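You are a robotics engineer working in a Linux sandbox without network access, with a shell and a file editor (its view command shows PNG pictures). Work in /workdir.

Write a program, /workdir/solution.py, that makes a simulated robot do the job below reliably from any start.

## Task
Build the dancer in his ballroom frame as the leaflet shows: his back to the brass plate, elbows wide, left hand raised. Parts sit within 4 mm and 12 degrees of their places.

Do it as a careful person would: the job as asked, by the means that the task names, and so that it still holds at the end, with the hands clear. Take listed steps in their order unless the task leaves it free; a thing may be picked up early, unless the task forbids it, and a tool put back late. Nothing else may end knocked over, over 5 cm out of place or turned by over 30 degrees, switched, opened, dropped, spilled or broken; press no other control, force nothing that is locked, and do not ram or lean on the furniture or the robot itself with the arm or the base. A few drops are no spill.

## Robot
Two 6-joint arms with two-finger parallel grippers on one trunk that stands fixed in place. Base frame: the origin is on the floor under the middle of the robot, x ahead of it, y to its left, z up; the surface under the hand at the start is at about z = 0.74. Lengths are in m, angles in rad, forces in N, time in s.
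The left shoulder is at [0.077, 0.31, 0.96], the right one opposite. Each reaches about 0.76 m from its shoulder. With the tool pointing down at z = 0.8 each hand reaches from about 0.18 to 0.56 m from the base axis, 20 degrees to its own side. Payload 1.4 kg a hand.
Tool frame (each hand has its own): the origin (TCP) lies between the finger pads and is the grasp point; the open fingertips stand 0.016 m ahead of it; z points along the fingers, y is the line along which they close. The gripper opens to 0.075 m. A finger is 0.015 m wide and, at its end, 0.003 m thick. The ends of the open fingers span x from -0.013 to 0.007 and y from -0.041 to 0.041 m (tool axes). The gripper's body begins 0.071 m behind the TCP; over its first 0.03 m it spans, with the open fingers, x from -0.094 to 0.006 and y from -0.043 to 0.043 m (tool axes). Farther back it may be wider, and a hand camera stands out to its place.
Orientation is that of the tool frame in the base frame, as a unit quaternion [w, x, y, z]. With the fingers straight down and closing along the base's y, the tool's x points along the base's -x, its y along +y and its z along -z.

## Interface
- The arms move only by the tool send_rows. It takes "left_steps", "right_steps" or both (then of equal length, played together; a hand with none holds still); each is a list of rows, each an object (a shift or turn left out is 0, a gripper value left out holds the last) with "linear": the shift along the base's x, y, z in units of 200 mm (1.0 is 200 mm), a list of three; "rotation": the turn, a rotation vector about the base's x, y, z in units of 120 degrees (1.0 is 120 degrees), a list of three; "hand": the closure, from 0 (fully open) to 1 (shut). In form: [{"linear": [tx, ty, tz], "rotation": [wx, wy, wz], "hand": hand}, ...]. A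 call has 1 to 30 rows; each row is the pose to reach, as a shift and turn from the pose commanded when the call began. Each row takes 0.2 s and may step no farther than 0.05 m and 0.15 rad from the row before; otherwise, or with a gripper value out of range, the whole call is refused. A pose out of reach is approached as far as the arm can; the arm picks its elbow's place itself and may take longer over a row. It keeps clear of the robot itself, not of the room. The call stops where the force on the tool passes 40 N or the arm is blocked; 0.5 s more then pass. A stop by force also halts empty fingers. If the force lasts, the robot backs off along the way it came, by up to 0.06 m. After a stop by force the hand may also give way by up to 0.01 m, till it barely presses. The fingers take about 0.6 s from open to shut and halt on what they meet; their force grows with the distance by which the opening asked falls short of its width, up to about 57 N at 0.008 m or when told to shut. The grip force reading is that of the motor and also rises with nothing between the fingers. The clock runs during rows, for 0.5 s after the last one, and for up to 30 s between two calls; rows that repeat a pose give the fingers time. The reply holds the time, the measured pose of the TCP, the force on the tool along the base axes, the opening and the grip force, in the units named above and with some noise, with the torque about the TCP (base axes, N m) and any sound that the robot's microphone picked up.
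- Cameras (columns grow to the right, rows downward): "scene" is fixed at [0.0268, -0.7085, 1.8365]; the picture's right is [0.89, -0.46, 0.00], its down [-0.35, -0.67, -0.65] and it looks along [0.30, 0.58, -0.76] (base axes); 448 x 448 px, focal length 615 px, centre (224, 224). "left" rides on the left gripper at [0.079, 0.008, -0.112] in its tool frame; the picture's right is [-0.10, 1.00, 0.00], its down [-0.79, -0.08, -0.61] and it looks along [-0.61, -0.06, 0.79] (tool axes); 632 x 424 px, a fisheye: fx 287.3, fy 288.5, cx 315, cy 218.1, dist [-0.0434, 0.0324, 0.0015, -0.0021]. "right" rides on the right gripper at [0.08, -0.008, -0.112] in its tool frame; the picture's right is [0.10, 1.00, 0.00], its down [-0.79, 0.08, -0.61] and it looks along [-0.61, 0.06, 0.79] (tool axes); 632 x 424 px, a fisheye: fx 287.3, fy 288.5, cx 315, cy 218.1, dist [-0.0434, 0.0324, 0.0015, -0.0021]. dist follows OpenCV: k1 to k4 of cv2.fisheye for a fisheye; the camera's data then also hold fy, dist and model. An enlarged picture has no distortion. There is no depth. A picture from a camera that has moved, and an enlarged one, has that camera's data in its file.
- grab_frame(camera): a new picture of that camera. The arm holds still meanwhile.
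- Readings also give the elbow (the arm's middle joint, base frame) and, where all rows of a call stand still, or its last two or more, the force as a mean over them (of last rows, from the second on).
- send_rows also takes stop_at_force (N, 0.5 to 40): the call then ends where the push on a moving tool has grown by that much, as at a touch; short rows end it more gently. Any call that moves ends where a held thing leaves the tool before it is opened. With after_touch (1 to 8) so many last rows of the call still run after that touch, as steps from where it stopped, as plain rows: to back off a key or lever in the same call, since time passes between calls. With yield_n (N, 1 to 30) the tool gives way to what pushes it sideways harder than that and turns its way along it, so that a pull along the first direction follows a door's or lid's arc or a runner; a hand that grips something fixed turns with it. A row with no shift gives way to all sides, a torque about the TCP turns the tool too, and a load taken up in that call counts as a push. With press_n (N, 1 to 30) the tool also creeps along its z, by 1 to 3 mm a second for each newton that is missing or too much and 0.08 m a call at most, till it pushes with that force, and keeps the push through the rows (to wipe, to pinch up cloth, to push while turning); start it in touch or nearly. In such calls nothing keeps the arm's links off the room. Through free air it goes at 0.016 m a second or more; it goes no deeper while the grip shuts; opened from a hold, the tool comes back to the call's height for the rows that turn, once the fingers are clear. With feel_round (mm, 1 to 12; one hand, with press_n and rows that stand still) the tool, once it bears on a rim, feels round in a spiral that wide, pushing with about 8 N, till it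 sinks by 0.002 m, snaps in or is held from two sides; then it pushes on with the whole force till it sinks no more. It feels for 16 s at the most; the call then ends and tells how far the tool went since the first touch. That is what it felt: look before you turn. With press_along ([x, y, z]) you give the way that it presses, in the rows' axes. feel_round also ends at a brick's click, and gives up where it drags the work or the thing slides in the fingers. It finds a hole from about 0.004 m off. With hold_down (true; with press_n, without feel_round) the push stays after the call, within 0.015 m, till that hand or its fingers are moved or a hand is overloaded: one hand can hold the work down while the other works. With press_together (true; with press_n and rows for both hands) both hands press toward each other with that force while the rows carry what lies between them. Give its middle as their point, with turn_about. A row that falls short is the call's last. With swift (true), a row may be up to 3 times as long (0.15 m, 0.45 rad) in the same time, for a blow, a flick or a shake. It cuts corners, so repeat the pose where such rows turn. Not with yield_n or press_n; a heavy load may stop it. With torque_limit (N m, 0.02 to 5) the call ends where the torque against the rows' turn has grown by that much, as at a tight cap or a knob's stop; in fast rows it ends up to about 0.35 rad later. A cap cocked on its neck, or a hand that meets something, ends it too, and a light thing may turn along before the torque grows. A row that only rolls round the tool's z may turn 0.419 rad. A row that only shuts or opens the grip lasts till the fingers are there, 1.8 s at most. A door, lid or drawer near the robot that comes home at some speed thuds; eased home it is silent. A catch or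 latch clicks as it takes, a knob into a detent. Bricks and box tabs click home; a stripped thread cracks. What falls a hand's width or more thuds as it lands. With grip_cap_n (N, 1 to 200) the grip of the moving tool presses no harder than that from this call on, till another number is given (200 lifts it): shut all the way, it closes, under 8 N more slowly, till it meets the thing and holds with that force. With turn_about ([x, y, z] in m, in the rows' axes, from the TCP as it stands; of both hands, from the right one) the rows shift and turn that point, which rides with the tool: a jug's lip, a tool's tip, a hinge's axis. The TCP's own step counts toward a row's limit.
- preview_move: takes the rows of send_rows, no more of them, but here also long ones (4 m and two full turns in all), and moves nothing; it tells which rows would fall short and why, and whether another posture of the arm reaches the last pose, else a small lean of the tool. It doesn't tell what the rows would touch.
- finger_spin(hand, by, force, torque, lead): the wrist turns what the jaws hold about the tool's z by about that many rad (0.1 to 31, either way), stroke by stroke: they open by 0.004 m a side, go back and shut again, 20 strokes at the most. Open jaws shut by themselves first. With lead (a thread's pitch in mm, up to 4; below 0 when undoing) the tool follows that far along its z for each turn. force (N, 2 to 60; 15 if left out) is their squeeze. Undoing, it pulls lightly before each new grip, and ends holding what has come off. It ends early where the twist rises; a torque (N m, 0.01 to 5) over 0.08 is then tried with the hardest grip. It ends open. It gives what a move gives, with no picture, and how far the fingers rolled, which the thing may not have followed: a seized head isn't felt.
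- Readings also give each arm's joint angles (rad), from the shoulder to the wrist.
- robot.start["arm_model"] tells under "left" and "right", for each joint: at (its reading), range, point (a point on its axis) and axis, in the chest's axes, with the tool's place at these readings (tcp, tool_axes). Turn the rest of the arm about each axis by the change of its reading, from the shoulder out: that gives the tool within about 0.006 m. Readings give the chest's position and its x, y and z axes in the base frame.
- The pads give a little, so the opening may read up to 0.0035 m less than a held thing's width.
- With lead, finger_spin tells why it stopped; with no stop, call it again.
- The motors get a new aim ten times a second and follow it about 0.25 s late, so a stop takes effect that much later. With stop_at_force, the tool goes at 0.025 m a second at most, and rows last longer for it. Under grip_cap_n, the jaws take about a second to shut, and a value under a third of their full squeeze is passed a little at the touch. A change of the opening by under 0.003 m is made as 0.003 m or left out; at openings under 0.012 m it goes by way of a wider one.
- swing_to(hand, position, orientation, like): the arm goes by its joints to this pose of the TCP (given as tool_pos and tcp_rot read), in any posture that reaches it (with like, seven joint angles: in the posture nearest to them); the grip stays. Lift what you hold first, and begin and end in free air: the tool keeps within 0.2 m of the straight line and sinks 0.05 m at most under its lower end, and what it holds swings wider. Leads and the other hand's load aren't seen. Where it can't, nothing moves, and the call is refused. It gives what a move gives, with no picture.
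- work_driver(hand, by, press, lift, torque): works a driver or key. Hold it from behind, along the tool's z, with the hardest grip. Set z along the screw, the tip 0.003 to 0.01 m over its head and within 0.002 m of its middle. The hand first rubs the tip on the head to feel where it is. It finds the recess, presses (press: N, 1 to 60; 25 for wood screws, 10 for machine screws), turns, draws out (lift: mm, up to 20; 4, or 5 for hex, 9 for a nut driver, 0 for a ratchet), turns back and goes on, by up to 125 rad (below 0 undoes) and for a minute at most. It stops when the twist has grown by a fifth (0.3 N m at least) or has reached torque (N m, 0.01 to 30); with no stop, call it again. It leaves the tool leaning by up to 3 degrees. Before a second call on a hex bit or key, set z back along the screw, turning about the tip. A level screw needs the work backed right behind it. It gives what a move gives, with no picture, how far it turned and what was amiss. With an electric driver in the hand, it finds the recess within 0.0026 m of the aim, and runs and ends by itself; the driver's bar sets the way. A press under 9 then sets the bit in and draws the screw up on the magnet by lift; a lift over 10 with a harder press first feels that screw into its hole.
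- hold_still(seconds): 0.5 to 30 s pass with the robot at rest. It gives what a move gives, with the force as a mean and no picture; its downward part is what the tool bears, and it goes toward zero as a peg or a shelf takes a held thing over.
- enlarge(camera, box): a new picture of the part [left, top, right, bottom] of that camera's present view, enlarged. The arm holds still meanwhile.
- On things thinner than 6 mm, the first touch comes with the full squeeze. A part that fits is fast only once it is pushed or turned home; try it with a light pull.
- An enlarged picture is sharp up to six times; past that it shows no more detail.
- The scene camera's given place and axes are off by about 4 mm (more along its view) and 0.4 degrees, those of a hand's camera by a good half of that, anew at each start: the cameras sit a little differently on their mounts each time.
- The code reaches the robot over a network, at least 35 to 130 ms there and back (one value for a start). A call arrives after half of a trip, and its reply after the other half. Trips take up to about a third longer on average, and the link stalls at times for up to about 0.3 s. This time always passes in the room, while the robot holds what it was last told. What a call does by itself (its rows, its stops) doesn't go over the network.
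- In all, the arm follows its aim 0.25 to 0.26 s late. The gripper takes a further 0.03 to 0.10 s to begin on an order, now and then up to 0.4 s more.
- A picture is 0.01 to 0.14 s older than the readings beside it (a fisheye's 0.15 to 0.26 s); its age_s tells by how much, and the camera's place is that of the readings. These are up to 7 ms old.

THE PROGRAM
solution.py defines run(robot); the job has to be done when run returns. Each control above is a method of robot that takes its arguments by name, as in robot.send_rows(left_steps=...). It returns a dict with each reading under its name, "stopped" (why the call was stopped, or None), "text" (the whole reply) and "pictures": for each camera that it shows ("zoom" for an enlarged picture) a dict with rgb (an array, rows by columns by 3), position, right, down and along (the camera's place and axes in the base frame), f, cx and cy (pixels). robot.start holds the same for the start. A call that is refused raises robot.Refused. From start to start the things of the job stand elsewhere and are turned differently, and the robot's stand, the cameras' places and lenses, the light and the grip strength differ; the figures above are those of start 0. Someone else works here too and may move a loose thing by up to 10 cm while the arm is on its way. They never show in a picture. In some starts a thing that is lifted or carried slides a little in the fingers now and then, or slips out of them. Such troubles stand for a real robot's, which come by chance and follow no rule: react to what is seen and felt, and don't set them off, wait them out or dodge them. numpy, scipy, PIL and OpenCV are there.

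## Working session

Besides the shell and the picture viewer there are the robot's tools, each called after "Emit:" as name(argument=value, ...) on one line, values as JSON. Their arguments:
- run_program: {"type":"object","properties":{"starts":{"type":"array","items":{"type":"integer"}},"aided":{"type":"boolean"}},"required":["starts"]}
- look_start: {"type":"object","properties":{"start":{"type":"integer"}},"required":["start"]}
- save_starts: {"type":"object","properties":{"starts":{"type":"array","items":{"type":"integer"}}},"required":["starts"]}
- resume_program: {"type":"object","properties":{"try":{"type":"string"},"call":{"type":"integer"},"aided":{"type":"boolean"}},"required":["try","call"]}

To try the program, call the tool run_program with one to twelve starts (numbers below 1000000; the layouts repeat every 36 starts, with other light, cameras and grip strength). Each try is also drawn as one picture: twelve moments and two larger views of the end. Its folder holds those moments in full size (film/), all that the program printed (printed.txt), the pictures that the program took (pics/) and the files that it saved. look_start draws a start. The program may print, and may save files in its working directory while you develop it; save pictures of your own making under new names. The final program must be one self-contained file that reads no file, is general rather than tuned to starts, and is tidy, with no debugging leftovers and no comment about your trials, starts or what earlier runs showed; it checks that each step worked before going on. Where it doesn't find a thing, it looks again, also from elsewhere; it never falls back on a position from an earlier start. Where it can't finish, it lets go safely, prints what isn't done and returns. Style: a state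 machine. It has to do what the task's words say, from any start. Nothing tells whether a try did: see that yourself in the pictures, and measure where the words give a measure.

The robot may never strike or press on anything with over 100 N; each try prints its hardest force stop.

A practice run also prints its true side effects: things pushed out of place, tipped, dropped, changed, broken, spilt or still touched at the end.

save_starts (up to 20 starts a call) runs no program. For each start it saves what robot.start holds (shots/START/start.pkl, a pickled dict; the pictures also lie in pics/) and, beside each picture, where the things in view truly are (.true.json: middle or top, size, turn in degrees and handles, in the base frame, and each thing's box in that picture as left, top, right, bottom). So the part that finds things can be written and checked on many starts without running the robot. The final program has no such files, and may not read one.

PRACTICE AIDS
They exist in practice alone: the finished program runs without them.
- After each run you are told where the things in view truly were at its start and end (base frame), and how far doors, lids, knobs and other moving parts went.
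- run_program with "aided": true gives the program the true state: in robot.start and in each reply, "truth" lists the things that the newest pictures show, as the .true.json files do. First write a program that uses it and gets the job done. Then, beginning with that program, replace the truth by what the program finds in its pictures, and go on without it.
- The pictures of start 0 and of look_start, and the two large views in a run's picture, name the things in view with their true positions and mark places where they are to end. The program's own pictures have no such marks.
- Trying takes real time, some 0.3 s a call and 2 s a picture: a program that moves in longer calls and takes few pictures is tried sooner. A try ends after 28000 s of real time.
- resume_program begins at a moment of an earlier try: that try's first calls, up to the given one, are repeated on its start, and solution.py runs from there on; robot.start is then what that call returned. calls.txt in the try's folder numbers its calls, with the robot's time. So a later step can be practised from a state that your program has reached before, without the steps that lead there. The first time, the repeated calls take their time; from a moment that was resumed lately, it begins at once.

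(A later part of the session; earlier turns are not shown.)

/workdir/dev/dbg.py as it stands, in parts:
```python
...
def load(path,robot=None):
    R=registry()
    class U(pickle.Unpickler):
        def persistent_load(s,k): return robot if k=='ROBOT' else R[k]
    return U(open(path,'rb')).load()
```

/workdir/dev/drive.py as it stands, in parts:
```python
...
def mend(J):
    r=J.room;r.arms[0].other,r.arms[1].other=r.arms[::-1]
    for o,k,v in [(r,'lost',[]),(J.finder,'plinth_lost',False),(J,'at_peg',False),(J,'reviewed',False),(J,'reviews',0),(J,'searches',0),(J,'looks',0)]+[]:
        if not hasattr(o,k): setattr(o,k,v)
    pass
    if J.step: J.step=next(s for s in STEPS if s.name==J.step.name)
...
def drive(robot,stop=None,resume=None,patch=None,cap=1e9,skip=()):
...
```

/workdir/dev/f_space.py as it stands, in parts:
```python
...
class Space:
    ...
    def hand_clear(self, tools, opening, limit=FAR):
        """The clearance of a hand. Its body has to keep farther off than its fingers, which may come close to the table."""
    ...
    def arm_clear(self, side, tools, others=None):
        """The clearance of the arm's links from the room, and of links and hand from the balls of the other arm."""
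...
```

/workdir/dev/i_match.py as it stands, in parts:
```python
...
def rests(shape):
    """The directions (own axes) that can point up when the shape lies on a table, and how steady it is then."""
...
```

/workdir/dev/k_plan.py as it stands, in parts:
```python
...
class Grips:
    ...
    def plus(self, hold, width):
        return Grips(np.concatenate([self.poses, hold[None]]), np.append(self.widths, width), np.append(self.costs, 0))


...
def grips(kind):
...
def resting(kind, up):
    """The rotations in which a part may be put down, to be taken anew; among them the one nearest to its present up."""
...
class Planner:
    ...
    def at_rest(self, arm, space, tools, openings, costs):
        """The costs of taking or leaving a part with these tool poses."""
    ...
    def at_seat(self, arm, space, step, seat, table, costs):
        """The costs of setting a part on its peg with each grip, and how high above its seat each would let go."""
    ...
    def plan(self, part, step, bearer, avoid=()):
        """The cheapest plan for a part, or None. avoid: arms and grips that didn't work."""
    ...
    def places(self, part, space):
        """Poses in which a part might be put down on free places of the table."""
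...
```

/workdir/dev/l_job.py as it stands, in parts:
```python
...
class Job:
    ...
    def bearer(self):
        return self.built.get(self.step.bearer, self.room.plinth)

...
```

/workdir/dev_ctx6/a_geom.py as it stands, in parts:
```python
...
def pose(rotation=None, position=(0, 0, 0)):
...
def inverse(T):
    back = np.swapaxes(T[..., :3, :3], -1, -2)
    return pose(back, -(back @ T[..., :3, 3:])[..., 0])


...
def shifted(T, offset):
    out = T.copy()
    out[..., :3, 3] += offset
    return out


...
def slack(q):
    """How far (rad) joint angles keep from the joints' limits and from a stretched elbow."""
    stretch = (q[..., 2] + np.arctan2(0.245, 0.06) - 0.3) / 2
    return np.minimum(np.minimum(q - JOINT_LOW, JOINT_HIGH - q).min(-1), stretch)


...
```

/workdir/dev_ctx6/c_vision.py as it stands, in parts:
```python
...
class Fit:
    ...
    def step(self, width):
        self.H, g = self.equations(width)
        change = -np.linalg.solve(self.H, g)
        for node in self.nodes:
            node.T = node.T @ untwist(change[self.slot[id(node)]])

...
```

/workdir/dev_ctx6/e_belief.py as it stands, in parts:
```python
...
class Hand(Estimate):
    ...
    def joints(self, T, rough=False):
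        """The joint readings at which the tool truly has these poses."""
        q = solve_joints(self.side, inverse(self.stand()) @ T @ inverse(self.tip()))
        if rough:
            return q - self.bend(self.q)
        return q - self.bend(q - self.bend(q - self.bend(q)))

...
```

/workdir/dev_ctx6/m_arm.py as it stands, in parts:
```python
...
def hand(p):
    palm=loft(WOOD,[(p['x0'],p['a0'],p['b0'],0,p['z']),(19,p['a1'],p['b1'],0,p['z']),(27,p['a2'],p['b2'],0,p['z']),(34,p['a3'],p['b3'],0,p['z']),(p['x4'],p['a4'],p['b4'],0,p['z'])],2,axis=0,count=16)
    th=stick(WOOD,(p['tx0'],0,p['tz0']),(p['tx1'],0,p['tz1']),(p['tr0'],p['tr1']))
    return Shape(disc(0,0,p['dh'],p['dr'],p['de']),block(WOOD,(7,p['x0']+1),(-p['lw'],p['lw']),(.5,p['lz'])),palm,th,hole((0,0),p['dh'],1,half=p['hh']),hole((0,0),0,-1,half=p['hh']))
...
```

```bash
cd /workdir/dev; python sm.py 030; cat dbg.py
```

```text
== 030_start1
  pelvis           @ 143/ 462s Ls0 >C0r2 f5  OK(dz0.0 z149.5 yaw-0)
  lower waist ring @ 200/ 674s Ls4 >C2r13  OK(dz0.1 z179.7 yaw0)
  upper waist ring @ 256/ 844s La6 offer@280 Rs3 >C1r17  OK(dz-0.3 z190.1 yaw-0)
  chest            @ 335/1057s Rt6 put_down@357 Ls0 Ls0 >C0r2  OK(dz-0.4 z200.4 yaw1)
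  left scapula     @ 449/1474s Lt8 put_down@469 Rs2 >C1r15 f1  OK(dz0.2 z242.7 yaw0)
  right scapula    @ 540/1825s Rs1 >C1r8  OK(dz0.2 z242.6 yaw-1)
  left upper arm   @ 594/2005s Ls1 >C0r2  OK(dz0.0 z250.8 yaw-0)
  right upper arm  @ 645/2148s Rs1 >C0r2  OK(dz0.4 z250.9 yaw-0)
  raised forearm   @ 705/2309s Ls0 >C0r2  OK(dz-0.2 z258.8 yaw0)
  level forearm    @ 755/2445s Rs1 >C0r2  OK(dz-0.2 z259.2 yaw-0)
  raised hand      @ 805/2583s Ls4 «no way is known to bring the part to its peg» recover@825 «no way is known to bring the part to its peg» recover@831 «no way is known to bring the part to its peg» recover@837 set_aside@841 «no way is known to bring the part to its peg» recover@843 «no way is known to bring the part to its peg» recover@849  END real=2746 cpu=167 mem=365
== 030_start10
  pelvis           @ 155/ 473s Ls0 >C0r2  OK(dz-1.7 z147.8 yaw-0)
  lower waist ring @ 208/ 660s Ls2 >C1r13  OK(dz-0.2 z177.9 yaw-0)
  upper waist ring @ 260/ 792s Ls2 >C1r9  OK(dz-0.1 z189.4 yaw0)
  chest            @ 312/ 939s Rs0 >C0r2  OK(dz-0.2 z200.1 yaw0)
  left scapula     @ 370/1071s La6 offer@391 Rs3 >C1r8  OK(dz1.7 z243.7 yaw1)
  right scapula    @ 444/1349s Rt7 put_down@464 Rs2 >C1r15  OK(dz0.4 z242.6 yaw-1)
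  left upper arm   @ 530/1686s Rs1 >C0r2  OK(dz0.8 z250.9 yaw0)
  right upper arm  @ 582/1878s Ls2 >C1r2  OK(dz0.1 z250.4 yaw0)
  raised forearm   @ 632/2023s Ls1 >C2r2  OK(dz-0.3 z259.0 yaw-0)
  level forearm    @ 687/2206s Ra5 offer@708 Ls2 >C0r2  OK(dz0.4 z258.9 yaw1)
  raised hand      @ 761/2417s Ls1 >C0r2 «the part or its peg is not where it should be» f2 recover@807 >C0r2 f2  OK(dz-0.7 z307.5 yaw1)
  level hand       @ 849/2691s Ra7 offer@868 Ls3 >C0r2  OK(dz-2.2 z253.8 yaw1)
  neck ring        @ 921/2933s Ls2 >C1r9  OK(dz-0.1 z268.2 yaw-0)
  head             @ 975/3095s Rs0 >C0r2  OK(dz-1.4 z278.0 yaw1)review@1027 finish@1036 «The dancer is built.»  END real=3317 cpu=188 mem=373
== 030_start12
  pelvis           @ 139/ 521s seek@139 Ls0 «the part is not where it was» recover@313 seek@315 Ls0 >C0r2  OK(dz-1.1 z148.4 yaw-0)
  lower waist ring @ 417/1092s Ls2 Ls3 >C1r13 «the hole does not find the peg» f62 recover@546 >C3r13 {586 heard: thud} «the part does not sit on its seat» recover@607 seek@609 Ls3 {824 send_rows None ["left hand out of reach, approached as far as t} {833 send_rows None ["left hand out of reach, approached as far as t} «None» recover@833 Ls3 «the fingers missed the part» recover@858 review@861 Ls3 {876 send_rows None ["left hand out of reach, approached as far as t} {877 send_rows None ["left hand out of reach, approached as far as t} {878 send_rows None ["left hand out of reach, approached as far as t} {879 send_rows None ["left hand out of reach, approached as far as t} Ra7 offer@906 Ls3 «None» recover@926  END real=2729 cpu=382 mem=515
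== 030_start14
  pelvis           @ 148/ 490s Ls0 >C0r2 f1  OK(dz-0.9 z148.6 yaw-0)
  lower waist ring @ 210/ 705s Ls2 >C1r13 f1  OK(dz-0.1 z178.6 yaw1)
  upper waist ring @ 262/ 862s Ra6 «the part is not where it was» recover@273 seek@275 Ra6 offer@349 Ls2 >C0r9  OK(dz-0.3 z189.3 yaw1)
  chest            @ 404/1237s Rs2 >C0r2  OK(dz-0.4 z199.8 yaw0)
  left scapula     @ 463/1504s La6 offer@483 Rs3 >C1r8  OK(dz-0.2 z241.9 yaw0)
  right scapula    @ 546/1842s Rt18 put_down@566 Lt18 put_down@604 Lt18 put_down@637 Lt18 put_down@671 Lt18 put_down@704 Lt18 put_down@737 Lt18  END real=2465 cpu=159 mem=353
== 030_start2
  pelvis           @ 151/ 516s Ls0 >C0r2  OK(dz-1.0 z148.5 yaw-0)
  lower waist ring @ 202/ 695s Ls2 >C1r13  OK(dz0.1 z179.4 yaw-1)
  upper waist ring @ 254/ 847s Ls2 >C0r9  OK(dz-0.1 z190.0 yaw-0)
  chest            @ 308/ 993s Ls0 >C0r2  OK(dz-0.6 z200.1 yaw-0)
  left scapula     @ 365/1114s La6 offer@388 Rs3 >C1r8  OK(dz-0.0 z242.1 yaw0)
  right scapula    @ 449/1478s La8 offer@470 Rs5 >C2r15 f1 press@541 press@571  END real=2016 cpu=123 mem=416
== 030_start4
  pelvis           @ 153/ 471s Ls0 >C0r2 f3  OK(dz-1.2 z148.3 yaw-0)
  lower waist ring @ 209/ 657s Ls1 >C1r13  OK(dz-0.2 z178.2 yaw0)
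  upper waist ring @ 262/ 808s Ls2 >C0r9  OK(dz-0.3 z189.0 yaw-1)
  chest            @ 312/ 930s La4 offer@335 Rs2 >C0r2  OK(dz-0.3 z199.7 yaw1)
  left scapula     @ 399/1189s Ls2 >C1r15  OK(dz0.1 z242.1 yaw-0)
  right scapula    @ 455/1438s Lt7 put_down@476 Ls2 >C1r15  OK(dz-0.2 z241.8 yaw-1)
  left upper arm   @ 535/1728s Ls1 >C0r2  OK(dz0.2 z250.3 yaw0)
  right upper arm  @ 587/1933s Lt6 put_down@608 Ls1 >C1r7  OK(dz-0.0 z250.2 yaw0)
  raised forearm   @ 670/2181s Ls0 >C0r2  OK(dz-0.2 z259.0 yaw-0)
  level forearm    @ 721/2328s Ra5 offer@745 Ls2 >C0r2  OK(dz-0.1 z258.3 yaw0)
  raised hand      @ 802/2566s Ls3 >C1r2 f1  OK(dz-0.3 z308.1 yaw1)
  level hand       @ 856/2744s Rt5 put_down@877 Ls1 >C0r2  OK(dz-2.3 z254.8 yaw1)
  neck ring        @ 944/2997s Ls3 >C1r2  OK(dz-0.4 z268.1 yaw0)
  head             @1002/3173s Rt4 put_down@1022 Ls0 >C0r2 f1  OK(dz-1.2 z278.5 yaw-0)review@1087 finish@1096 «The dancer is built.»  END real=3507 cpu=204 mem=392
== 030_start7
  pelvis           @ 144/ 481s Ls0 >C0r2 f2  OK(dz-0.7 z148.8 yaw0)
  lower waist ring @ 200/ 724s Ls2 >C1r13  OK(dz-0.1 z178.7 yaw1)
  upper waist ring @ 251/ 875s Ra6 offer@272 Ls3 >C0r9  OK(dz-0.2 z189.5 yaw-0)
  chest            @ 330/1085s Rs0 >C0r2  OK(dz-0.5 z200.0 yaw0)
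  left scapula     @ 397/1347s Ls2 >C2r8  OK(dz0.1 z242.8 yaw-0)
  right scapula    @ 450/1568s Rs3 >C1r8  OK(dz0.1 z243.2 yaw0)
  left upper arm   @ 505/1812s Ls1 {521 send_rows stopped in row 7 (left hand): the force on the tool p} «the force on the tool passed its limit at 40 N (the readings are from » recover@521 Ls1 «the part is not to be seen in the fingers» recover@544 «the part is not to be seen in the fingers» recover@551 set_aside@555 put_down@555 Ls1 Ls1 «the part is not to be seen in the fingers» recover@600 >C3r7  OK(dz0.1 z251.0 yaw-0)
  right upper arm  @ 640/2249s Ls2 >C0r7 f7  OK(dz0.2 z250.9 yaw0)
  raised forearm   @ 702/2451s Ls0 >C0r2 «the part or its peg is not where it should be» f2 recover@750 >C0r2  OK(dz-0.4 z259.1 yaw-0)
  level forearm    @ 794/2761s Ra7 offer@825 Ls4 Ra8 Ls5 Ra8 offer@936 Lt8 put_down@965 Rs2  END real=3547 cpu=187 mem=341
== 030_start9
  pelvis           @ 150/ 494s Ls0 >C0r2 f1  OK(dz-0.4 z149.1 yaw-0)
  lower waist ring @ 205/ 718s Ls2 >C1r13 f6  OK(dz-0.2 z179.2 yaw1)
  upper waist ring @ 266/ 897s Rs3 >C0r9 f2  OK(dz-0.4 z190.0 yaw0)
  chest            @ 328/1049s Ra4 offer@351 Ls2 >C0r2  OK(dz-0.4 z200.5 yaw-0)
  left scapula     @ 416/1379s Ls1 >C0r8  OK(dz0.3 z243.0 yaw0)
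  right scapula    @ 468/1579s Ra8 offer@490 Ls5 >C2r15  OK(dz1.3 z243.9 yaw-1)
  left upper arm   @ 548/1917s Ls1 >C0r2  OK(dz0.1 z250.6 yaw1)
  right upper arm  @ 602/2097s Rs4 put_down@624 Ls1 >C0r2  OK(dz0.5 z251.1 yaw-0)
  raised forearm   @ 697/2398s Ls0 >C0r2  OK(dz-0.3 z258.1 yaw-0)
  level forearm    @ 759/2590s Rt5 put_down@781 Rs1 >C0r2  OK(dz0.5 z259.9 yaw-0)
  raised hand      @ 843/2858s Lt7 put_down@867 Rs3 >C2r2 f5 pp«the part does not sit on its seat» recover@962 seek@964 seek@1174 seek@1342 finish@1512 «raised hand, level hand, neck ring, head»  END real=4603 cpu=403 mem=463
"""dev harness: call counting, checkpoints"""
import pickle,io,time,os,sys,resource
import numpy as np
from b_shape import Shape
def registry():
    R={}
    for mod in list(sys.modules.values()):
        if getattr(mod,'__file__',None) and '/workdir/dev/' in mod.__file__ and os.path.basename(mod.__file__)[1]=='_':
            for k,v in vars(mod).items():
                if isinstance(v,Shape): R[k]=v
                elif isinstance(v,(list,dict)) and k.isupper():
                    for kk,vv in (v.items() if isinstance(v,dict) else enumerate(v)):
                        if isinstance(vv,Shape): R[f'{k}/{kk}']=vv
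    return R
class Spy:
    def __init__(s,robot,first=0):
        s.robot=robot;s.start=robot.start;s.Refused=robot.Refused;s.n=first;s.last=robot.start;s.t0=time.time();s.clock=0
    def __getattr__(s,name):
        f=getattr(s.robot,name)
        def call(**k):
            r=f(**k);s.n+=1;s.last=r;s.clock=r.get('clock',s.clock)
            if not isinstance(s.robot,Replay):
                with open('replies.pkl','ab') as out: pickle.dump((s.n,name,{**r,'pictures':{c:{**p,'rgb':None} for c,p in r.get('pictures',{}).items()}}),out)
            if r.get('stopped') or 'short' in r.get('text',''): print('   !!',s.n,name,r.get('stopped'),[l for l in r['text'].split('\n') if 'short' in l])
            for l in r.get('text','').split('\n'):
                if 'sound' in l.lower() or 'heard' in l.lower(): print('   !!',s.n,l)
            return r
        return call
    def stamp(s): return f"[{s.n} t={s.clock:.0f} real={time.time()-s.t0:.0f} cpu={time.process_time():.0f} mem={resource.getrusage(0).ru_maxrss//1024}]"
class Diverged(Exception): pass
class Replay:
    """serves the recorded replies of a run from call n+1 on"""
    class Refused(Exception): pass
    def __init__(s,run,n=0):
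        s.run,s.n,s.replies=run,n,{}
        with open(f'/workdir/runs/{run}/replies.pkl','rb') as f:
            while f.peek(1):
                k,name,r=pickle.load(f);s.replies[k]=name,r
        p=f'/workdir/runs/{run}/start.pkl';s.start=pickle.load(open(p,'rb')) if os.path.exists(p) else None
    def __getattr__(s,name):
        def call(**k):
            import pc,cv2
            s.n+=1
            if s.n not in s.replies or s.replies[s.n][0]!=name: raise Diverged((s.n,name))
            r=s.replies[s.n][1]
            if name in('grab_frame','enlarge'): r={**r,'pictures':{c:{**p,'rgb':cv2.imread(pc.find(s.run,s.n))[...,::-1]} for c,p in r['pictures'].items()}}
            return r
        return call
def dump(obj,path):
    ids={id(v):k for k,v in registry().items()}
    class P(pickle.Pickler):
        def persistent_id(s,o):
            if isinstance(o,Spy): return 'ROBOT'
            if isinstance(o,Shape): return ids.get(id(o))
    with open(path,'wb') as f: P(f).dump(obj)
def load(path,robot=None):
    R=registry()
    class U(pickle.Unpickler):
        def persistent_load(s,k): return robot if k=='ROBOT' else R[k]
    return U(open(path,'rb')).load()
```

```bash
cd /workdir/runs; grep -n "" 030_start1/log.txt | sed -n '/\[805 /,$p' | cut -c1-220 | head -50; ls 030_start1/ck | tail -12; cd ../dev; cat f_space.py vs.py pc.py
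```

```text
357:[805 t=1393 real=2583 cpu=146 mem=365] CHOOSE level forearm 
358:[805 t=1393 real=2583 cpu=146 mem=365] APPROACH raised hand left seat c3.5 w15 rel2
359:   examine 2 raised hand 0.77/48 0.76/48 0.69/39 3 best 0.77 moved [-0.   0.  -1.  -0.5  1.4  1.1]
360:[815 t=1414 real=2611 cpu=149 mem=365] TAKE raised hand 
361:   width 15.1 13.0 miss [ 0.1 -0.7  0.1  0.3  1.3 -1.3]
362:[822 t=1429 real=2631 cpu=149 mem=365] GAUGE raised hand 
363:   examine 2 raised hand 0.68/21 0.76/27 0.62/14 3 best 0.76 moved [ -0.1   0.5   2.5  43.6  16.7 104.3]
364:[825 t=1430 real=2636 cpu=149 mem=365] DECIDE raised hand 
365:raised hand: no way is known to bring the part to its peg
366:[825 t=1430 real=2638 cpu=151 mem=365] RECOVER raised hand 
367:[829 t=1444 real=2660 cpu=152 mem=365] GAUGE raised hand 
368:   examine 2 raised hand 0.79/33 0.79/33 0.74/30 3 best 0.79 moved [ 0.1 -0.1 -0.3 -3.8 -6.7 44.8]
369:[831 t=1444 real=2664 cpu=152 mem=365] DECIDE raised hand 
370:raised hand: no way is known to bring the part to its peg
371:[831 t=1444 real=2666 cpu=154 mem=365] RECOVER raised hand 
372:[835 t=1455 real=2685 cpu=155 mem=365] GAUGE raised hand 
373:   examine 2 raised hand 0.86/39 0.86/37 0.77/32 3 best 0.86 moved [ 0.   0.2 -0.2 -0.6 -0.7  1.6]
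374:[837 t=1455 real=2688 cpu=155 mem=365] DECIDE raised hand 
375:raised hand: no way is known to bring the part to its peg
376:[837 t=1455 real=2690 cpu=157 mem=365] RECOVER raised hand 
377:[841 t=1466 real=2709 cpu=158 mem=365] SET_ASIDE raised hand 
378:[841 t=1466 real=2713 cpu=162 mem=365] GAUGE raised hand 
379:   examine 2 raised hand 0.81/31 0.81/32 0.72/25 3 best 0.81 moved [ 0.1 -0.1 -0.2  2.5 -1.8  1.2]
380:[843 t=1466 real=2722 cpu=162 mem=365] DECIDE raised hand 
381:raised hand: no way is known to bring the part to its peg
382:[843 t=1466 real=2724 cpu=164 mem=365] RECOVER raised hand 
383:[847 t=1482 real=2740 cpu=164 mem=365] GAUGE raised hand 
384:   examine 2 raised hand 0.88/40 0.89/40 0.71/29 3 best 0.88 moved [ -0.1   0.2  -0.1   3.6   1.6 -10.4]
385:[849 t=1482 real=2744 cpu=165 mem=365] DECIDE raised hand 
386:raised hand: no way is known to bring the part to its peg
387:[849 t=1482 real=2746 cpu=167 mem=365] RECOVER raised hand 
388:[849 t=1482 real=2746 cpu=167 mem=365] END
0805_approach.pkl
0805_choose.pkl
0825_decide.pkl
0825_recover.pkl
0831_decide.pkl
0831_recover.pkl
0837_decide.pkl
0837_recover.pkl
0843_decide.pkl
0843_recover.pkl
0849_decide.pkl
0849_recover.pkl
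from e_belief import *


# ---------------------------------------------------------------- free space

FAR = 25 * MM
BALL_LINKS = np.array([ball[0] for ball in BALLS])
BALL_CENTRES = np.array([[*np.multiply(ball[1], MM), 1] for ball in BALLS])
BALL_RADII = np.array([ball[2] for ball in BALLS]) * MM
BALL_SHAPES = [Shape(lathe(BLACK, [(-r, r * 0.4), (-r * 0.5, r * 0.9), (r * 0.5, r * 0.9), (r, r * 0.4)], count=8))
               for r in BALL_RADII / MM]


def ball_centres(side, q):
    frames = np.stack(links(side, q), -3)
    return np.einsum('...kij,kj->...ki', frames[..., BALL_LINKS, :3, :], BALL_CENTRES)


def jaw(side, opening):
    """The pose of a finger in its tool's axes."""
    return pose(position=np.multiply.outer(side * np.asarray(opening) / 2, EY))


def hand_outline(tool, opening):
    """The shapes of a hand, with their poses."""
    return [(FINGERS[side], tool @ jaw(side, opening)) for side in (1, -1)] + [(PALM, tool)]


def beside(points, T, half):
    """How far points lie beside a level rectangle (negative over it)."""
    return (np.abs((points[..., :2] - T[:2, 3]) @ T[:2, :2]) - half).max(-1)


class Space:
    """The table top and a set of obstacles (shape and pose), and how far a hand keeps from them."""

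    def __init__(self, obstacles, mats=None, plinth=None, balls=None):
        self.mats, self.plinth, self.balls = mats, plinth, balls
        self.bundles = np.concatenate([apply(T, shape.cloud()) for shape, T in obstacles]).astype(np.float32)
        self.centres = (self.bundles.min(1) + self.bundles.max(1)) / 2
        self.radii = np.linalg.norm(self.bundles - self.centres[:, None], axis=-1).max(1)
        self.tree = None

    def off_mats(self, points):
        return np.minimum(*[beside(points, T, MAT_HALF) for T in self.mats])

    def ground(self, points, border=2 * MM):
        """The height of the table, mat or plinth under points."""
        on_plinth = self.plinth is not None and beside(points, self.plinth, PLINTH_HALF) < -3 * MM
        return TABLE_HEIGHT + np.maximum(MAT_HEIGHT * (self.off_mats(points) < border), PLINTH_HEIGHT * on_plinth)

    def above(self, shape, poses):
        """How high a shape keeps above the ground."""
        points = apply(poses, shape.hull)
        return (points[..., 2] - self.ground(points)).min(-1)

    def apart(self, shape, poses, limit=FAR):
        """The distance between a shape, in each of its poses, and the obstacles."""
        out = np.full(len(poses), limit)
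        for first in range(0, len(poses), 100):
            back = inverse(poses[first:first + 100]).astype(np.float32)
            outside = (np.abs(apply(back, self.centres) - shape.middle) - shape.half).max(-1)
            which, bundle = np.nonzero(outside < self.radii + limit)
            if len(which):
                local = self.bundles[bundle] @ back[which, :3, :3].transpose(0, 2, 1) + back[which, None, :3, 3]
                np.minimum.at(out, first + which, shape.distance(local).min(1))
        return out

    def clear(self, shape, poses, limit=FAR):
        apart = self.apart(shape, poses, limit)
        return apart if self.mats is None else np.minimum(apart, self.above(shape, poses))

    def hand_clear(self, tools, opening, limit=FAR):
        """The clearance of a hand. Its body has to keep farther off than its fingers, which may come close to the table."""
        jaws = [(SOLID_FINGERS[side], tools @ jaw(side, opening)) for side in (1, -1)]
        out = np.full(len(tools), limit)
        if self.mats is not None:
            out = np.min([out, self.above(PALM, tools) - 4 * MM] + [3 * self.above(*finger) + 2 * MM for finger in jaws], 0)
        for shape, poses, margin in [(*finger, 0) for finger in jaws] + [(PALM, tools, 4 * MM)]:
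            k = out > -5 * MM
            out[k] = np.minimum(out[k], self.apart(shape, poses[k], limit + margin) - margin)
        return out

    def arm_clear(self, side, tools, others=None):
        """The clearance of the arm's links from the room, and of links and hand from the balls of the other arm."""
        others = self.balls if others is None else others
        self.tree = self.tree or cKDTree(self.bundles.reshape(-1, 3)[::2])
        balls = ball_centres(side, solve_joints(side, tools))
        centres, radii = balls[:, 3:], BALL_RADII[3:]
        apart = np.minimum(self.tree.query(centres, distance_upper_bound=0.1)[0], centres[..., 2] - TABLE_HEIGHT - MAT_HEIGHT)
        out = (apart - radii).min(1) - 8 * MM
        if others is not None:
            links_apart = np.linalg.norm(centres[:, :, None] - others, axis=-1) - radii[:, None] - BALL_RADII
            local = apply(inverse(tools), others)
            hand_apart = np.minimum(PALM.depth(local), HAND_ROOM.depth(local)) - BALL_RADII
            out = np.minimum(out, np.minimum(links_apart.min((1, 2)), hand_apart.min(1)) - 15 * MM)
        own = apply(inverse(tools), balls[:, :5])
        return np.minimum(out, (np.minimum(PALM.depth(own), HAND_ROOM.depth(own)) - BALL_RADII[:5]).min(1))
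import cv2,numpy as np,sys
d=sys.argv[1];ims=[cv2.imread(f'/workdir/runs/{d}/v/{int(n):04d}.jpg') for n in sys.argv[2:]]
ims=[cv2.resize(i,None,fx=min(900/i.shape[1],450/i.shape[0]),fy=min(900/i.shape[1],450/i.shape[0]),interpolation=cv2.INTER_AREA) for i in ims]
ims=[np.pad(i,((0,450-i.shape[0]),(0,900-i.shape[1]),(0,0))) for i in ims]
for i,n in zip(ims,sys.argv[2:]): cv2.putText(i,n,(3,14),0,0.5,(0,255,255),1)
if len(ims)>1 and len(ims)%2: ims.append(ims[0]*0)
cv2.imwrite('/workdir/pics/t.png',ims[0] if len(ims)==1 else np.vstack([np.hstack(ims[k:k+2]) for k in range(0,len(ims),2)]))
"""pc.py RUN call... -> pics/t.png with the program's own pictures at those calls"""
import sys,glob,cv2,numpy as np
def find(run,n):
    L=[l.split() for l in open(f'/workdir/runs/{run}/calls.txt')]
    calls=[int(l[0]) for l in L if l and l[0].isdigit() and l[-1] in('grab_frame','enlarge')]
    fs=[f for f in sorted(glob.glob(f'/workdir/runs/{run}/pics/*.png'),key=lambda f:int(f.split('/')[-1].split('_')[0])) if '/000_' not in f]
    return dict(zip(calls[::-1],fs[::-1]))[n]
if __name__=='__main__':
    ims=[]
    for a in sys.argv[1:]:
        if 'start' in a: run=a;continue
        f=find(run,int(a));print(f);i=cv2.imread(f);s=min(632/i.shape[1],424/i.shape[0]);i=cv2.resize(i,None,fx=s,fy=s,interpolation=cv2.INTER_AREA)
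        i=np.pad(i,((0,424-i.shape[0]),(0,632-i.shape[1]),(0,0)));cv2.putText(i,run[-7:]+' '+a,(3,14),0,0.5,(0,255,255),1);ims.append(i)
    if len(ims)>1 and len(ims)%2: ims.append(ims[0]*0)
    cv2.imwrite('/workdir/pics/t.png',ims[0] if len(ims)==1 else np.vstack([np.hstack(ims[k:k+2]) for k in range(0,len(ims),2)]))
```

```bash
cd /workdir/dev; ls ../runs/030_start1/v | tail -12; python vs.py 030_start1 0815 0818 0825 0837
```

```text
0786.jpg
0790.jpg
0794.jpg
0798.jpg
0805.jpg
0815.jpg
0819.jpg
0825.jpg
0831.jpg
0837.jpg
0843.jpg
0849.jpg[ WARN:0@0.027] global loadsave.cpp:275 findDecoder imread_('/workdir/runs/030_start1/v/0818.jpg'): can't open/read file: check file path/integrity
Traceback (most recent call last):
  File "/workdir/dev/vs.py", line 3, in <module>
    ims=[cv2.resize(i,None,fx=min(900/i.shape[1],450/i.shape[0]),fy=min(900/i.shape[1],450/i.shape[0]),interpolation=cv2.INTER_AREA) for i in ims]
                                      ^^^^^^^
AttributeError: 'NoneType' object has no attribute 'shape'
```

View /workdir/pics/t.png

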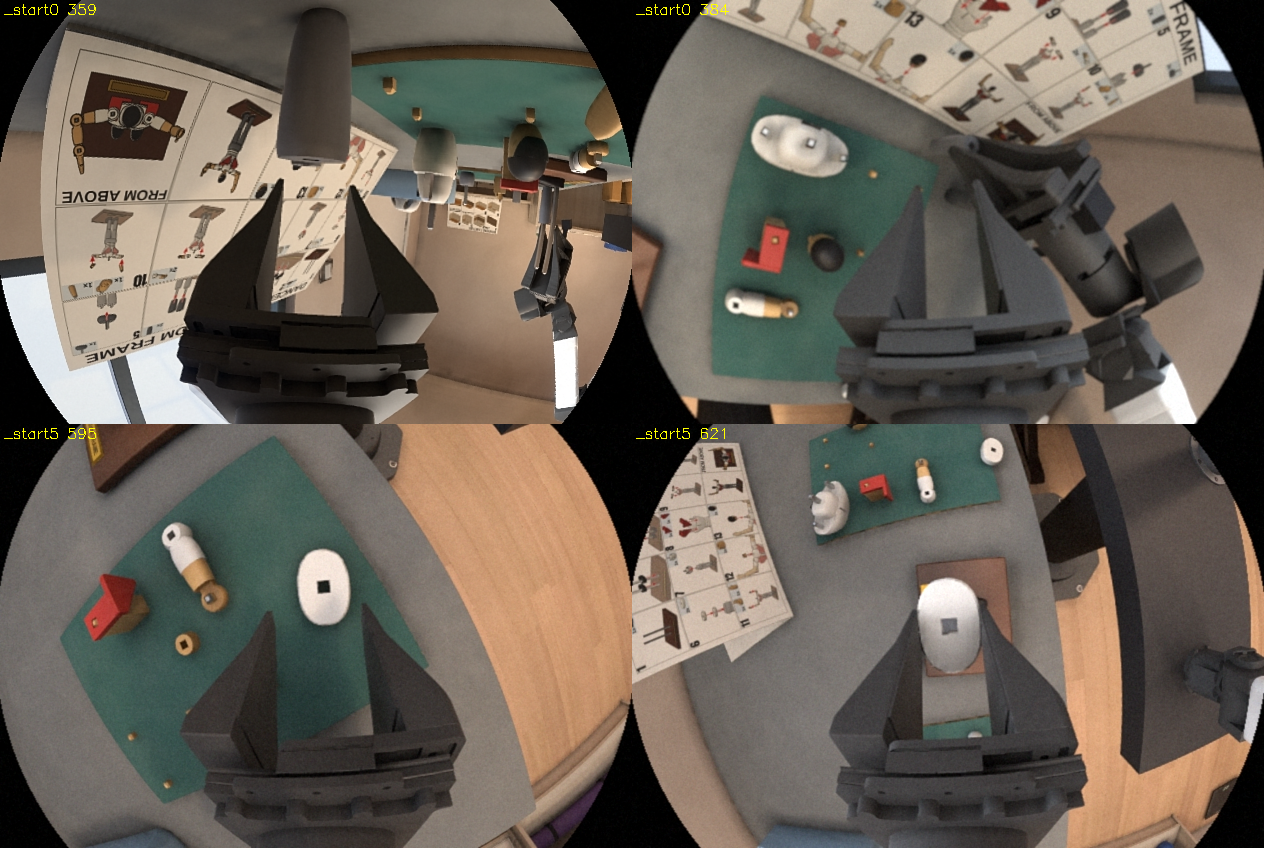

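```bash
cd /workdir/dev; python vs.py 030_start1 0815 0819 0825 0837
```

```text
(no output)
```

View /workdir/pics/t.png

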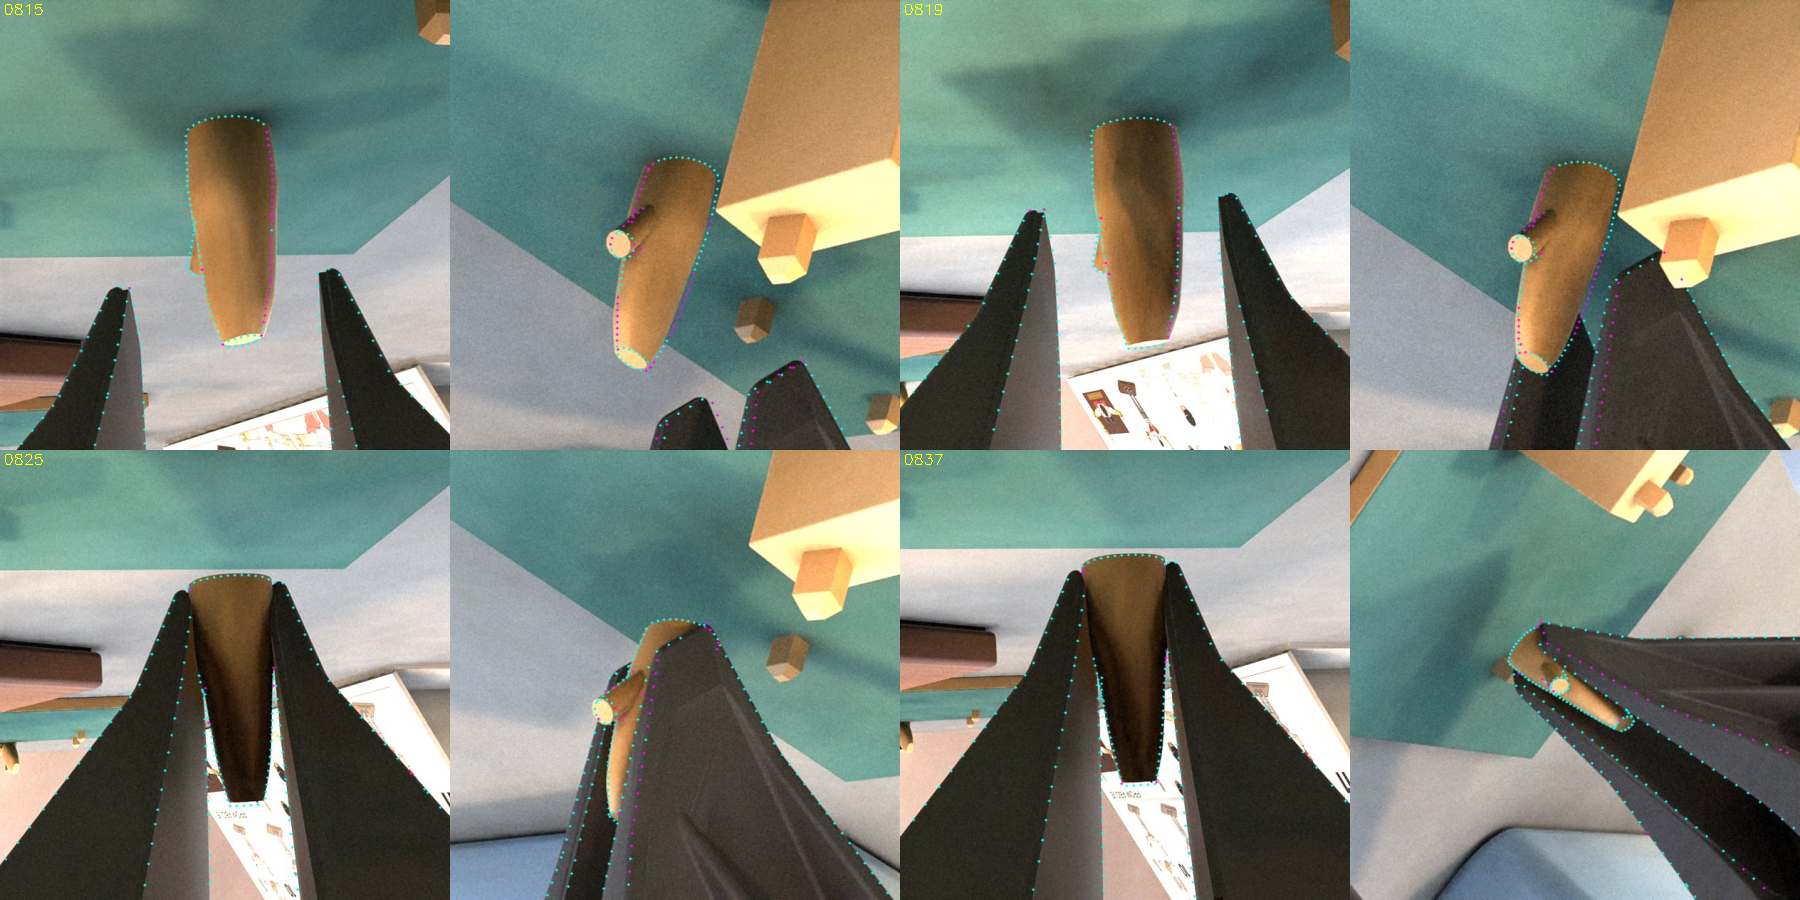

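```bash
cd /workdir/dev; cat > t15.py <<'E'
import sys,time
from l_job import *
import dbg,drive
np.set_printoptions(precision=2,suppress=True,linewidth=200)
J,name=dbg.load('/workdir/runs/030_start1/ck/0805_approach.pkl');drive.mend(J)
print('planned',J.plan.way,J.plan.cost,J.plan.hold, J.plan.width)
J,name=dbg.load('/workdir/runs/030_start1/ck/0837_decide.pkl');drive.mend(J)
room,P,part=J.room,J.planner,J.part
print(inverse(part.T))
holder=room.holder(part)
table=grips(part.kind).plus(inverse(part.T), holder.opening + 1 * MM)
space=room.space(without=[part])
taking=np.array([P.taking(arm,part,table) for arm in room.arms])
print(np.isfinite(taking).sum(1),taking.min(1))
seat=J.bearer.pose@J.step.seats[0]
print(seat)
T=seat@table.poses[-1]
for h in (0.04,0.02,0.009,0.0015):
    t=shifted(T,h*EZ)[None]
    print(h,slack(holder.hand.joints(t,rough=True)),holder.hand.joints(t),space.hand_clear(t,table.widths[-1:],8*MM),space.arm_clear(holder.side,t))
for arm in room.arms:
    c,r=P.at_seat(arm,space,J.step,seat,table,np.zeros(len(table.poses)))
    print(arm.side,np.isfinite(c).sum(),len(c),c.min())
pl=P.places(part,space);print(len(pl))
t=pl@table.poses[-1]
print(np.sort(t[:,2,2])[:10],np.isfinite(P.at_rest(holder,space,t,np.full(len(t),table.openings[-1]),np.zeros(len(t)))).sum())
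print(resting(part.kind,part.pose[2,:3])[:,2])
print(rests(part.shape))
E
python t15.py; cat d_parts.py | cut -c1-250
```

```text
planned seat 3.48515910500785 [[-0.35  0.87  0.35 -0.  ]
 [ 0.61  0.5  -0.61  0.  ]
 [-0.71  0.   -0.71  0.02]
 [ 0.    0.    0.    1.  ]] 0.015064862284060818
[[-0.2   0.96  0.2  -0.  ]
 [ 0.68  0.28 -0.67  0.  ]
 [-0.7  -0.   -0.71  0.01]
 [ 0.    0.    0.    1.  ]]
[1 0] [ 0. inf]
[[ 0.71 -0.7  -0.    0.38]
 [ 0.7   0.71  0.03  0.18]
 [-0.02 -0.03  1.    1.05]
 [ 0.    0.    0.    1.  ]]
0.04 [0.57] [[-0.28 -0.22  0.12  0.89 -0.19  0.16]] [0.01] [0.1]
0.02 [0.62] [[-0.28 -0.25  0.22  0.82 -0.19  0.16]] [0.01] [0.09]
0.009 [0.65] [[-0.28 -0.26  0.27  0.77 -0.19  0.16]] [0.] [0.08]
0.0015 [0.67] [[-0.28 -0.26  0.3   0.74 -0.19  0.16]] [0.] [0.08]
left 99 1392 0.061406249999999996
right 5 1392 0.8923914538155884
216
[-0.71 -0.71 -0.71 -0.71 -0.71 -0.71 -0.71 -0.71 -0.71 -0.71] 0
[[ 0.99  0.07 -0.15]
 [-0.99  0.07 -0.15]
 [ 0.   -0.    1.  ]]
[[ 0.99  0.07 -0.15]
 [-0.99  0.07 -0.15]
 [ 0.94 -0.32 -0.12]
 [-0.94 -0.32 -0.12]
 [-0.78 -0.62 -0.01]
 [ 0.27 -0.96  0.1 ]
 [-0.27 -0.96  0.1 ]
 [ 0.42  0.83  0.37]
 [-0.18  0.89  0.42]
 [ 0.14  0.89  0.43]
 [ 0.27  0.81 -0.52]
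 [-0.27  0.81 -0.52]
 [-0.05  0.85 -0.52]
 [ 0.   -0.    1.  ]
 [-0.    0.   -1.  ]]
from c_vision import *


# ---------------------------------------------------------------- the kit (mm)
# A part's origin is the lower mouth of its hole, and z runs up the hole.

def disc(x, low):
    return lathe(WOOD, [(low, 8.55), (low + 2.2, 9.7), (low + 6.7, 9.7), (low + 8.9, 8.55)], (x, 0), count=20)


def bore(height, angle=0, half=3.05):
    return hole((0, 0), height, 1, angle, half), hole((0, 0), 0, -1, angle, half)


def scapula(side):
    outline = rounded([(-21, 4.85), (-17.4, -27.3), (6.7, -2.3), (6.75, 4.85)], 3) * [side, 1]
    return Shape(Piece([ring(outline, y, axis=1) for y in (-26.3, -22.5)], RED),
                 block(RED, (-9.7, 9.7), (-22.5, 9.55), (0, 7.8)), *bore(7.8, 15 * side))


def bow_tie(side):
    outline = np.array([(0.5, 58.3), (7.8, 55.1), (7.8, 63.5), (0.5, 60.3)]) * [side, 1]
    return Piece([ring(outline, y, axis=1) for y in (13.3, 15.8)], BLACK)


SHAPES = {
    'shoe': Shape(
        loft(BLACK, [(0, 10.2, 25.6, 0, 12.85), (5, 10.5, 25.6, 0, 12.85), (9, 10.25, 25.1, 0, 12.7),
                     (14, 9, 14.1, 0, 2.15)], 2.6, count=28), *bore(14)),
    'shin': Shape(lathe(GREY, [(0, 7.9), (17, 9.05), (32, 10.3), (45, 10.4), (58, 9.05)], count=20), *bore(58)),
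    'thigh': Shape(lathe(GREY, [(0, 9.65), (18, 11.9), (32, 12.75), (46, 13.45), (59, 12.6)], count=20), *bore(59)),
    'pelvis': Shape(
        loft(GREY, [(0, 28.3, 14.7), (6, 31, 18), (14, 31.2, 18.55), (22, 29.1, 18.1), (30, 24.55, 16.1)], 2.64, count=28),
        peg((0, 0), 30, 74, half=4), hole((-16.65, 0), 0, -1), hole((16.65, 0), 0, -1)),
    'waist ring': Shape(
        loft(WHITE, [(0, 23.9, 15.9), (1.5, 24.5, 16.55), (9.5, 24.5, 16.55), (11, 23.9, 15.9)], 2.35, count=28),
        *bore(11, half=4.05)),
    'chest': Shape(
        loft(WHITE, [(0, 24.35, 16.3), (12, 30.65, 18.85), (26, 36.9, 20.5), (36, 40, 20), (42, 40.7, 18.05)], 2.7, count=28),
        loft(WHITE, [(42, 19.1, 17.6), (55, 19.1, 15.9), (63, 17.7, 13.35), (67.8, 11.4, 9.8)], 2.7),
        bow_tie(-1), bow_tie(1), block(BLACK, (-1, 1), (-21, -19), (17, 38)), peg((0, 0), 67.8, 93.8),
        peg((-30.7, 0), 42, 65.9, -15), peg((30.7, 0), 42, 65.9, 15), hole((0, 0), 0, -1, half=4.05)),
    'left scapula': scapula(-1),
    'right scapula': scapula(1),
    'upper arm': Shape(
        lathe(WHITE, [(0, 8.05), (4, 10.65), (9, 10.95), (14, 10.65), (18, 8.05)], count=20),
        loft(WHITE, [(6.3, 9, 8.9, 0, 9), (18, 10.75, 9, 0, 9), (27.8, 10.2, 9, 0, 9)], 2.75, axis=0, count=20),
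        loft(WOOD, [(27.8, 9.5, 9, 0, 9), (44.85, 8, 8.9, 0, 9)], 2.75, axis=0, count=20),
        block(WOOD, (44.85, 48.5), (-5.9, 5.9), (1, 8.4)), disc(55.5, 0), peg((55.5, 0), 8.9, 17.3), *bore(18)),
    'raised forearm': Shape(
        loft(WOOD, [(0, 8.5, 8.5), (4, 9.6, 9.6), (16, 9.5, 9.5, 2.2, 0), (33, 8.7, 8.7, 6.4, 0),
                    (50, 7.05, 7.05, 11.4, 0)], count=20), peg((11.4, 0), 50, 58.9), hole((0, 0), 0, -1)),
    'level forearm': Shape(
        disc(0, 0), block(WOOD, (7, 10.7), (-5.85, 5.85), (0.5, 8.4)),
        loft(WOOD, [(10.7, 7.8, 8.85), (20, 8.6, 8.85), (30, 8.15, 8.85), (36.9, 6.7, 8.85)], 2.9, axis=0, count=20),
        block(WOOD, (36.9, 40.4), (-5.85, 5.85), (-8.4, -0.5)), disc(47.45, -8.9), peg((47.45, 0), 0, 8.4), *bore(8.9)),
    'raised hand': Shape(
        loft(WOOD, [(0, 7.05, 7.05), (8, 7.1, 8.9), (17, 5.6, 10), (28, 4, 9.45), (37, 2.6, 5.35)], count=20),
        stick(WOOD, (0, -5.6, 11.3), (0, -14.4, 21), (3.2, 2.55)), hole((0, 0), 0, -1)),
    'level hand': Shape(
        disc(0, 0), block(WOOD, (7, 11.7), (-5.9, 5.9), (0.5, 8)),
        loft(WOOD, [(10.7, 5.2, 7.5, 0, 1.6), (19, 4.95, 9.9, 0, 1.6), (27, 4.4, 9.7, 0, 1.6), (34, 3.6, 8.7, 0, 1.6),
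                    (39.9, 2.65, 5.2, 0, 1.6)], axis=0, count=16),
        stick(WOOD, (15.5, 0, 7), (25, 0, 13.6), (3.4, 2.7)), *bore(8.9)),
    'neck ring': Shape(lathe(WOOD, [(0, 8.5), (11.1, 7.6)], count=20), *bore(11.1)),
    'head': Shape(
        loft(WOOD, [(0, 7, 8, 0, 0.8), (6, 11.25, 13.2, 0, 0.8), (14, 14.2, 16.5), (22, 15.15, 17.5, 0, -0.6),
                    (27, 15.35, 17.65, 0, -0.6)], count=20),
        loft(BLACK, [(27, 15.4, 17.7), (32, 14.7, 16.85), (38.4, 11.05, 13.35), (41.4, 6.7, 8.25), (42.4, 2.5, 3)],
             at=(0, -0.6), count=20),
        loft(BLACK, [(12.3, 10.6, 10.5), (20, 15, 13), (27, 15.5, 12.9)], at=(0, -5.3), count=20),
        stick(WOOD, (0, 17.4, 13), (0, 15, 21), (2.4, 1.5), 8), hole((0, 0), 0, -1)),
}

PLINTH_HALF, PLINTH_HEIGHT = np.array([80, 62.5]) * MM, 16 * MM
PLINTH = Shape(
    Piece([ring(square(80 - inset, 62.5 - inset), z)
           for z, inset in ((0, 1.8), (0.6, 0.5), (1.8, 0), (14.2, 0), (15.5, 0.5), (16, 1.8))], BROWN),
    *[peg((x, -7.5), 16, 164, tip=(1.25, 2.8)) for x in (-16.65, 16.65)],
    Mark(ring(square(50.5, 8.75), 16.8, (0, -49.25)), EZ, PRINT, BRASS))


# ---------------------------------------------------------------- the table (mm, from the point between its two mats)

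def stands(side):
    """The wooden stands on a mat, on which the kit is packed."""
    pegs = [(29.6, 39.9, 8), (109.8, 84.9, 8), (109.8, 27.9, 8), (34.9, -54.7, 45.9)]
    pieces = [block(WOOD, (14.4, 43.3), sorted((-63.5 * side, -46.25 * side)), (8, 45.9))]
    if side > 0:
        pegs.append((-42.2, 54.9, 8))
    else:
        pegs.append((-125.2, 74.8, 21.3))
        pieces += [lathe(WOOD, [(8, 7.9), (21.3, 7.9)], (-125.2, -74.8), count=16),
                   block(WOOD, (-109.3, -97.3), (-80.8, -68.8), (8, 13.7))]
    return Shape(*pieces, *[peg((x, y * side), z, z + 7, half=2.65, colour=WOOD, tip=(1.3, 2)) for x, y, z in pegs])


TABLE_HEIGHT, MAT_HEIGHT = 0.74, 8 * MM
TABLE_LOW, TABLE_HIGH = np.array([-0.195, -0.61]), np.array([0.604, 0.61])
MAT_HALF, MAT_OFFSET = np.array([0.1445, 0.1046]), 0.26
MAT = Shape(block(GREEN, (-144.5, 144.5), (-104.6, 104.6), (7.9, 8)))
STANDS = [stands(1), stands(-1)]
BASKET = Shape(block(BLUE, (183, 481), (396, 603), (0, 88)), block(WHITE, (220, 450), (420, 580), (88, 135)))
LEAFLET = Shape(Piece([ring([(0, 1), (2, 1), (155, 263), (153, 263)], y, axis=1) for y in (-211.7, 211.7)], PAPER),
                block(PAPER, (2, 190), (-211.7, 211.7), (0, 2), seen=False))


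# ---------------------------------------------------------------- the robot (mm; the hand in tool axes)

def finger(side, tip):
    """One finger, measured from its pad."""
    sections = [(tip, -5.4, 6.4, -0.3, 2.4), (-12.6, -28, 6.6, 0.5, 6.8), (-38, -51.4, 6.4, 2.3, 17.6),
                (-51, -66, 6.5, 3, 22.8), (-63, -92, 7, 4.2, 23.2)]
    return Shape(*hollowed([[(back, side * inner, z), (front, side * inner, z), (front, side * outer, z),
                             (back, side * outer, z)] for z, back, front, inner, outer in sections], BLACK))


FINGERS = {side: finger(side, 13.4) for side in (1, -1)}
SOLID_FINGERS = {side: finger(side, 15) for side in (1, -1)}
PALM = Shape(block(BLACK, (-94, 6), (-44, 44), (-90, -63)), lathe(BLACK, [(-195, 30), (-90, 30)], (-44, 0), count=12),
             block(BLACK, (-94, -66), (-17, 17), (-114, -90)),
             block(BLACK, (-20, 76), (-11, 11), (-132, -116)), block(BLACK, (72, 104), (-21, 21), (-138, -104)))
RAILS = Shape(block(BLACK, (-94, 7), (-62, 62), (-92, -62)))
HAND_ROOM = Shape(block(BLACK, (-60, 10), (-55, 55), (-63, 20)))
WIDEST, EMPTY = 75 * MM, 0.7 * MM    # the fingers' openings
BEAM = Shape(block(BLACK, (-80, 163), (-434, 434), (794, 860)), block(BLACK, (-75, -10), (-30, 30), (860, 1400)))
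# Balls that cover an arm: link, centre in the link's axes, radius.
BALLS = [(0, (0, 0, -60), 50), (1, (0, 0, 0), 55), (1, (0, 0, 65), 45), (1, (0, 0, 130), 45), (1, (0, 0, 195), 48),
         (2, (0, 0, 0), 55), (2, (20, 0, 50), 50), (2, (80, 0, 60), 45), (2, (135, 0, 60), 42), (2, (190, 0, 60), 42),
         (3, (0, 0, 0), 45), (3, (74, 0, 65), 45), (3, (35, 0, 40), 40)]
```

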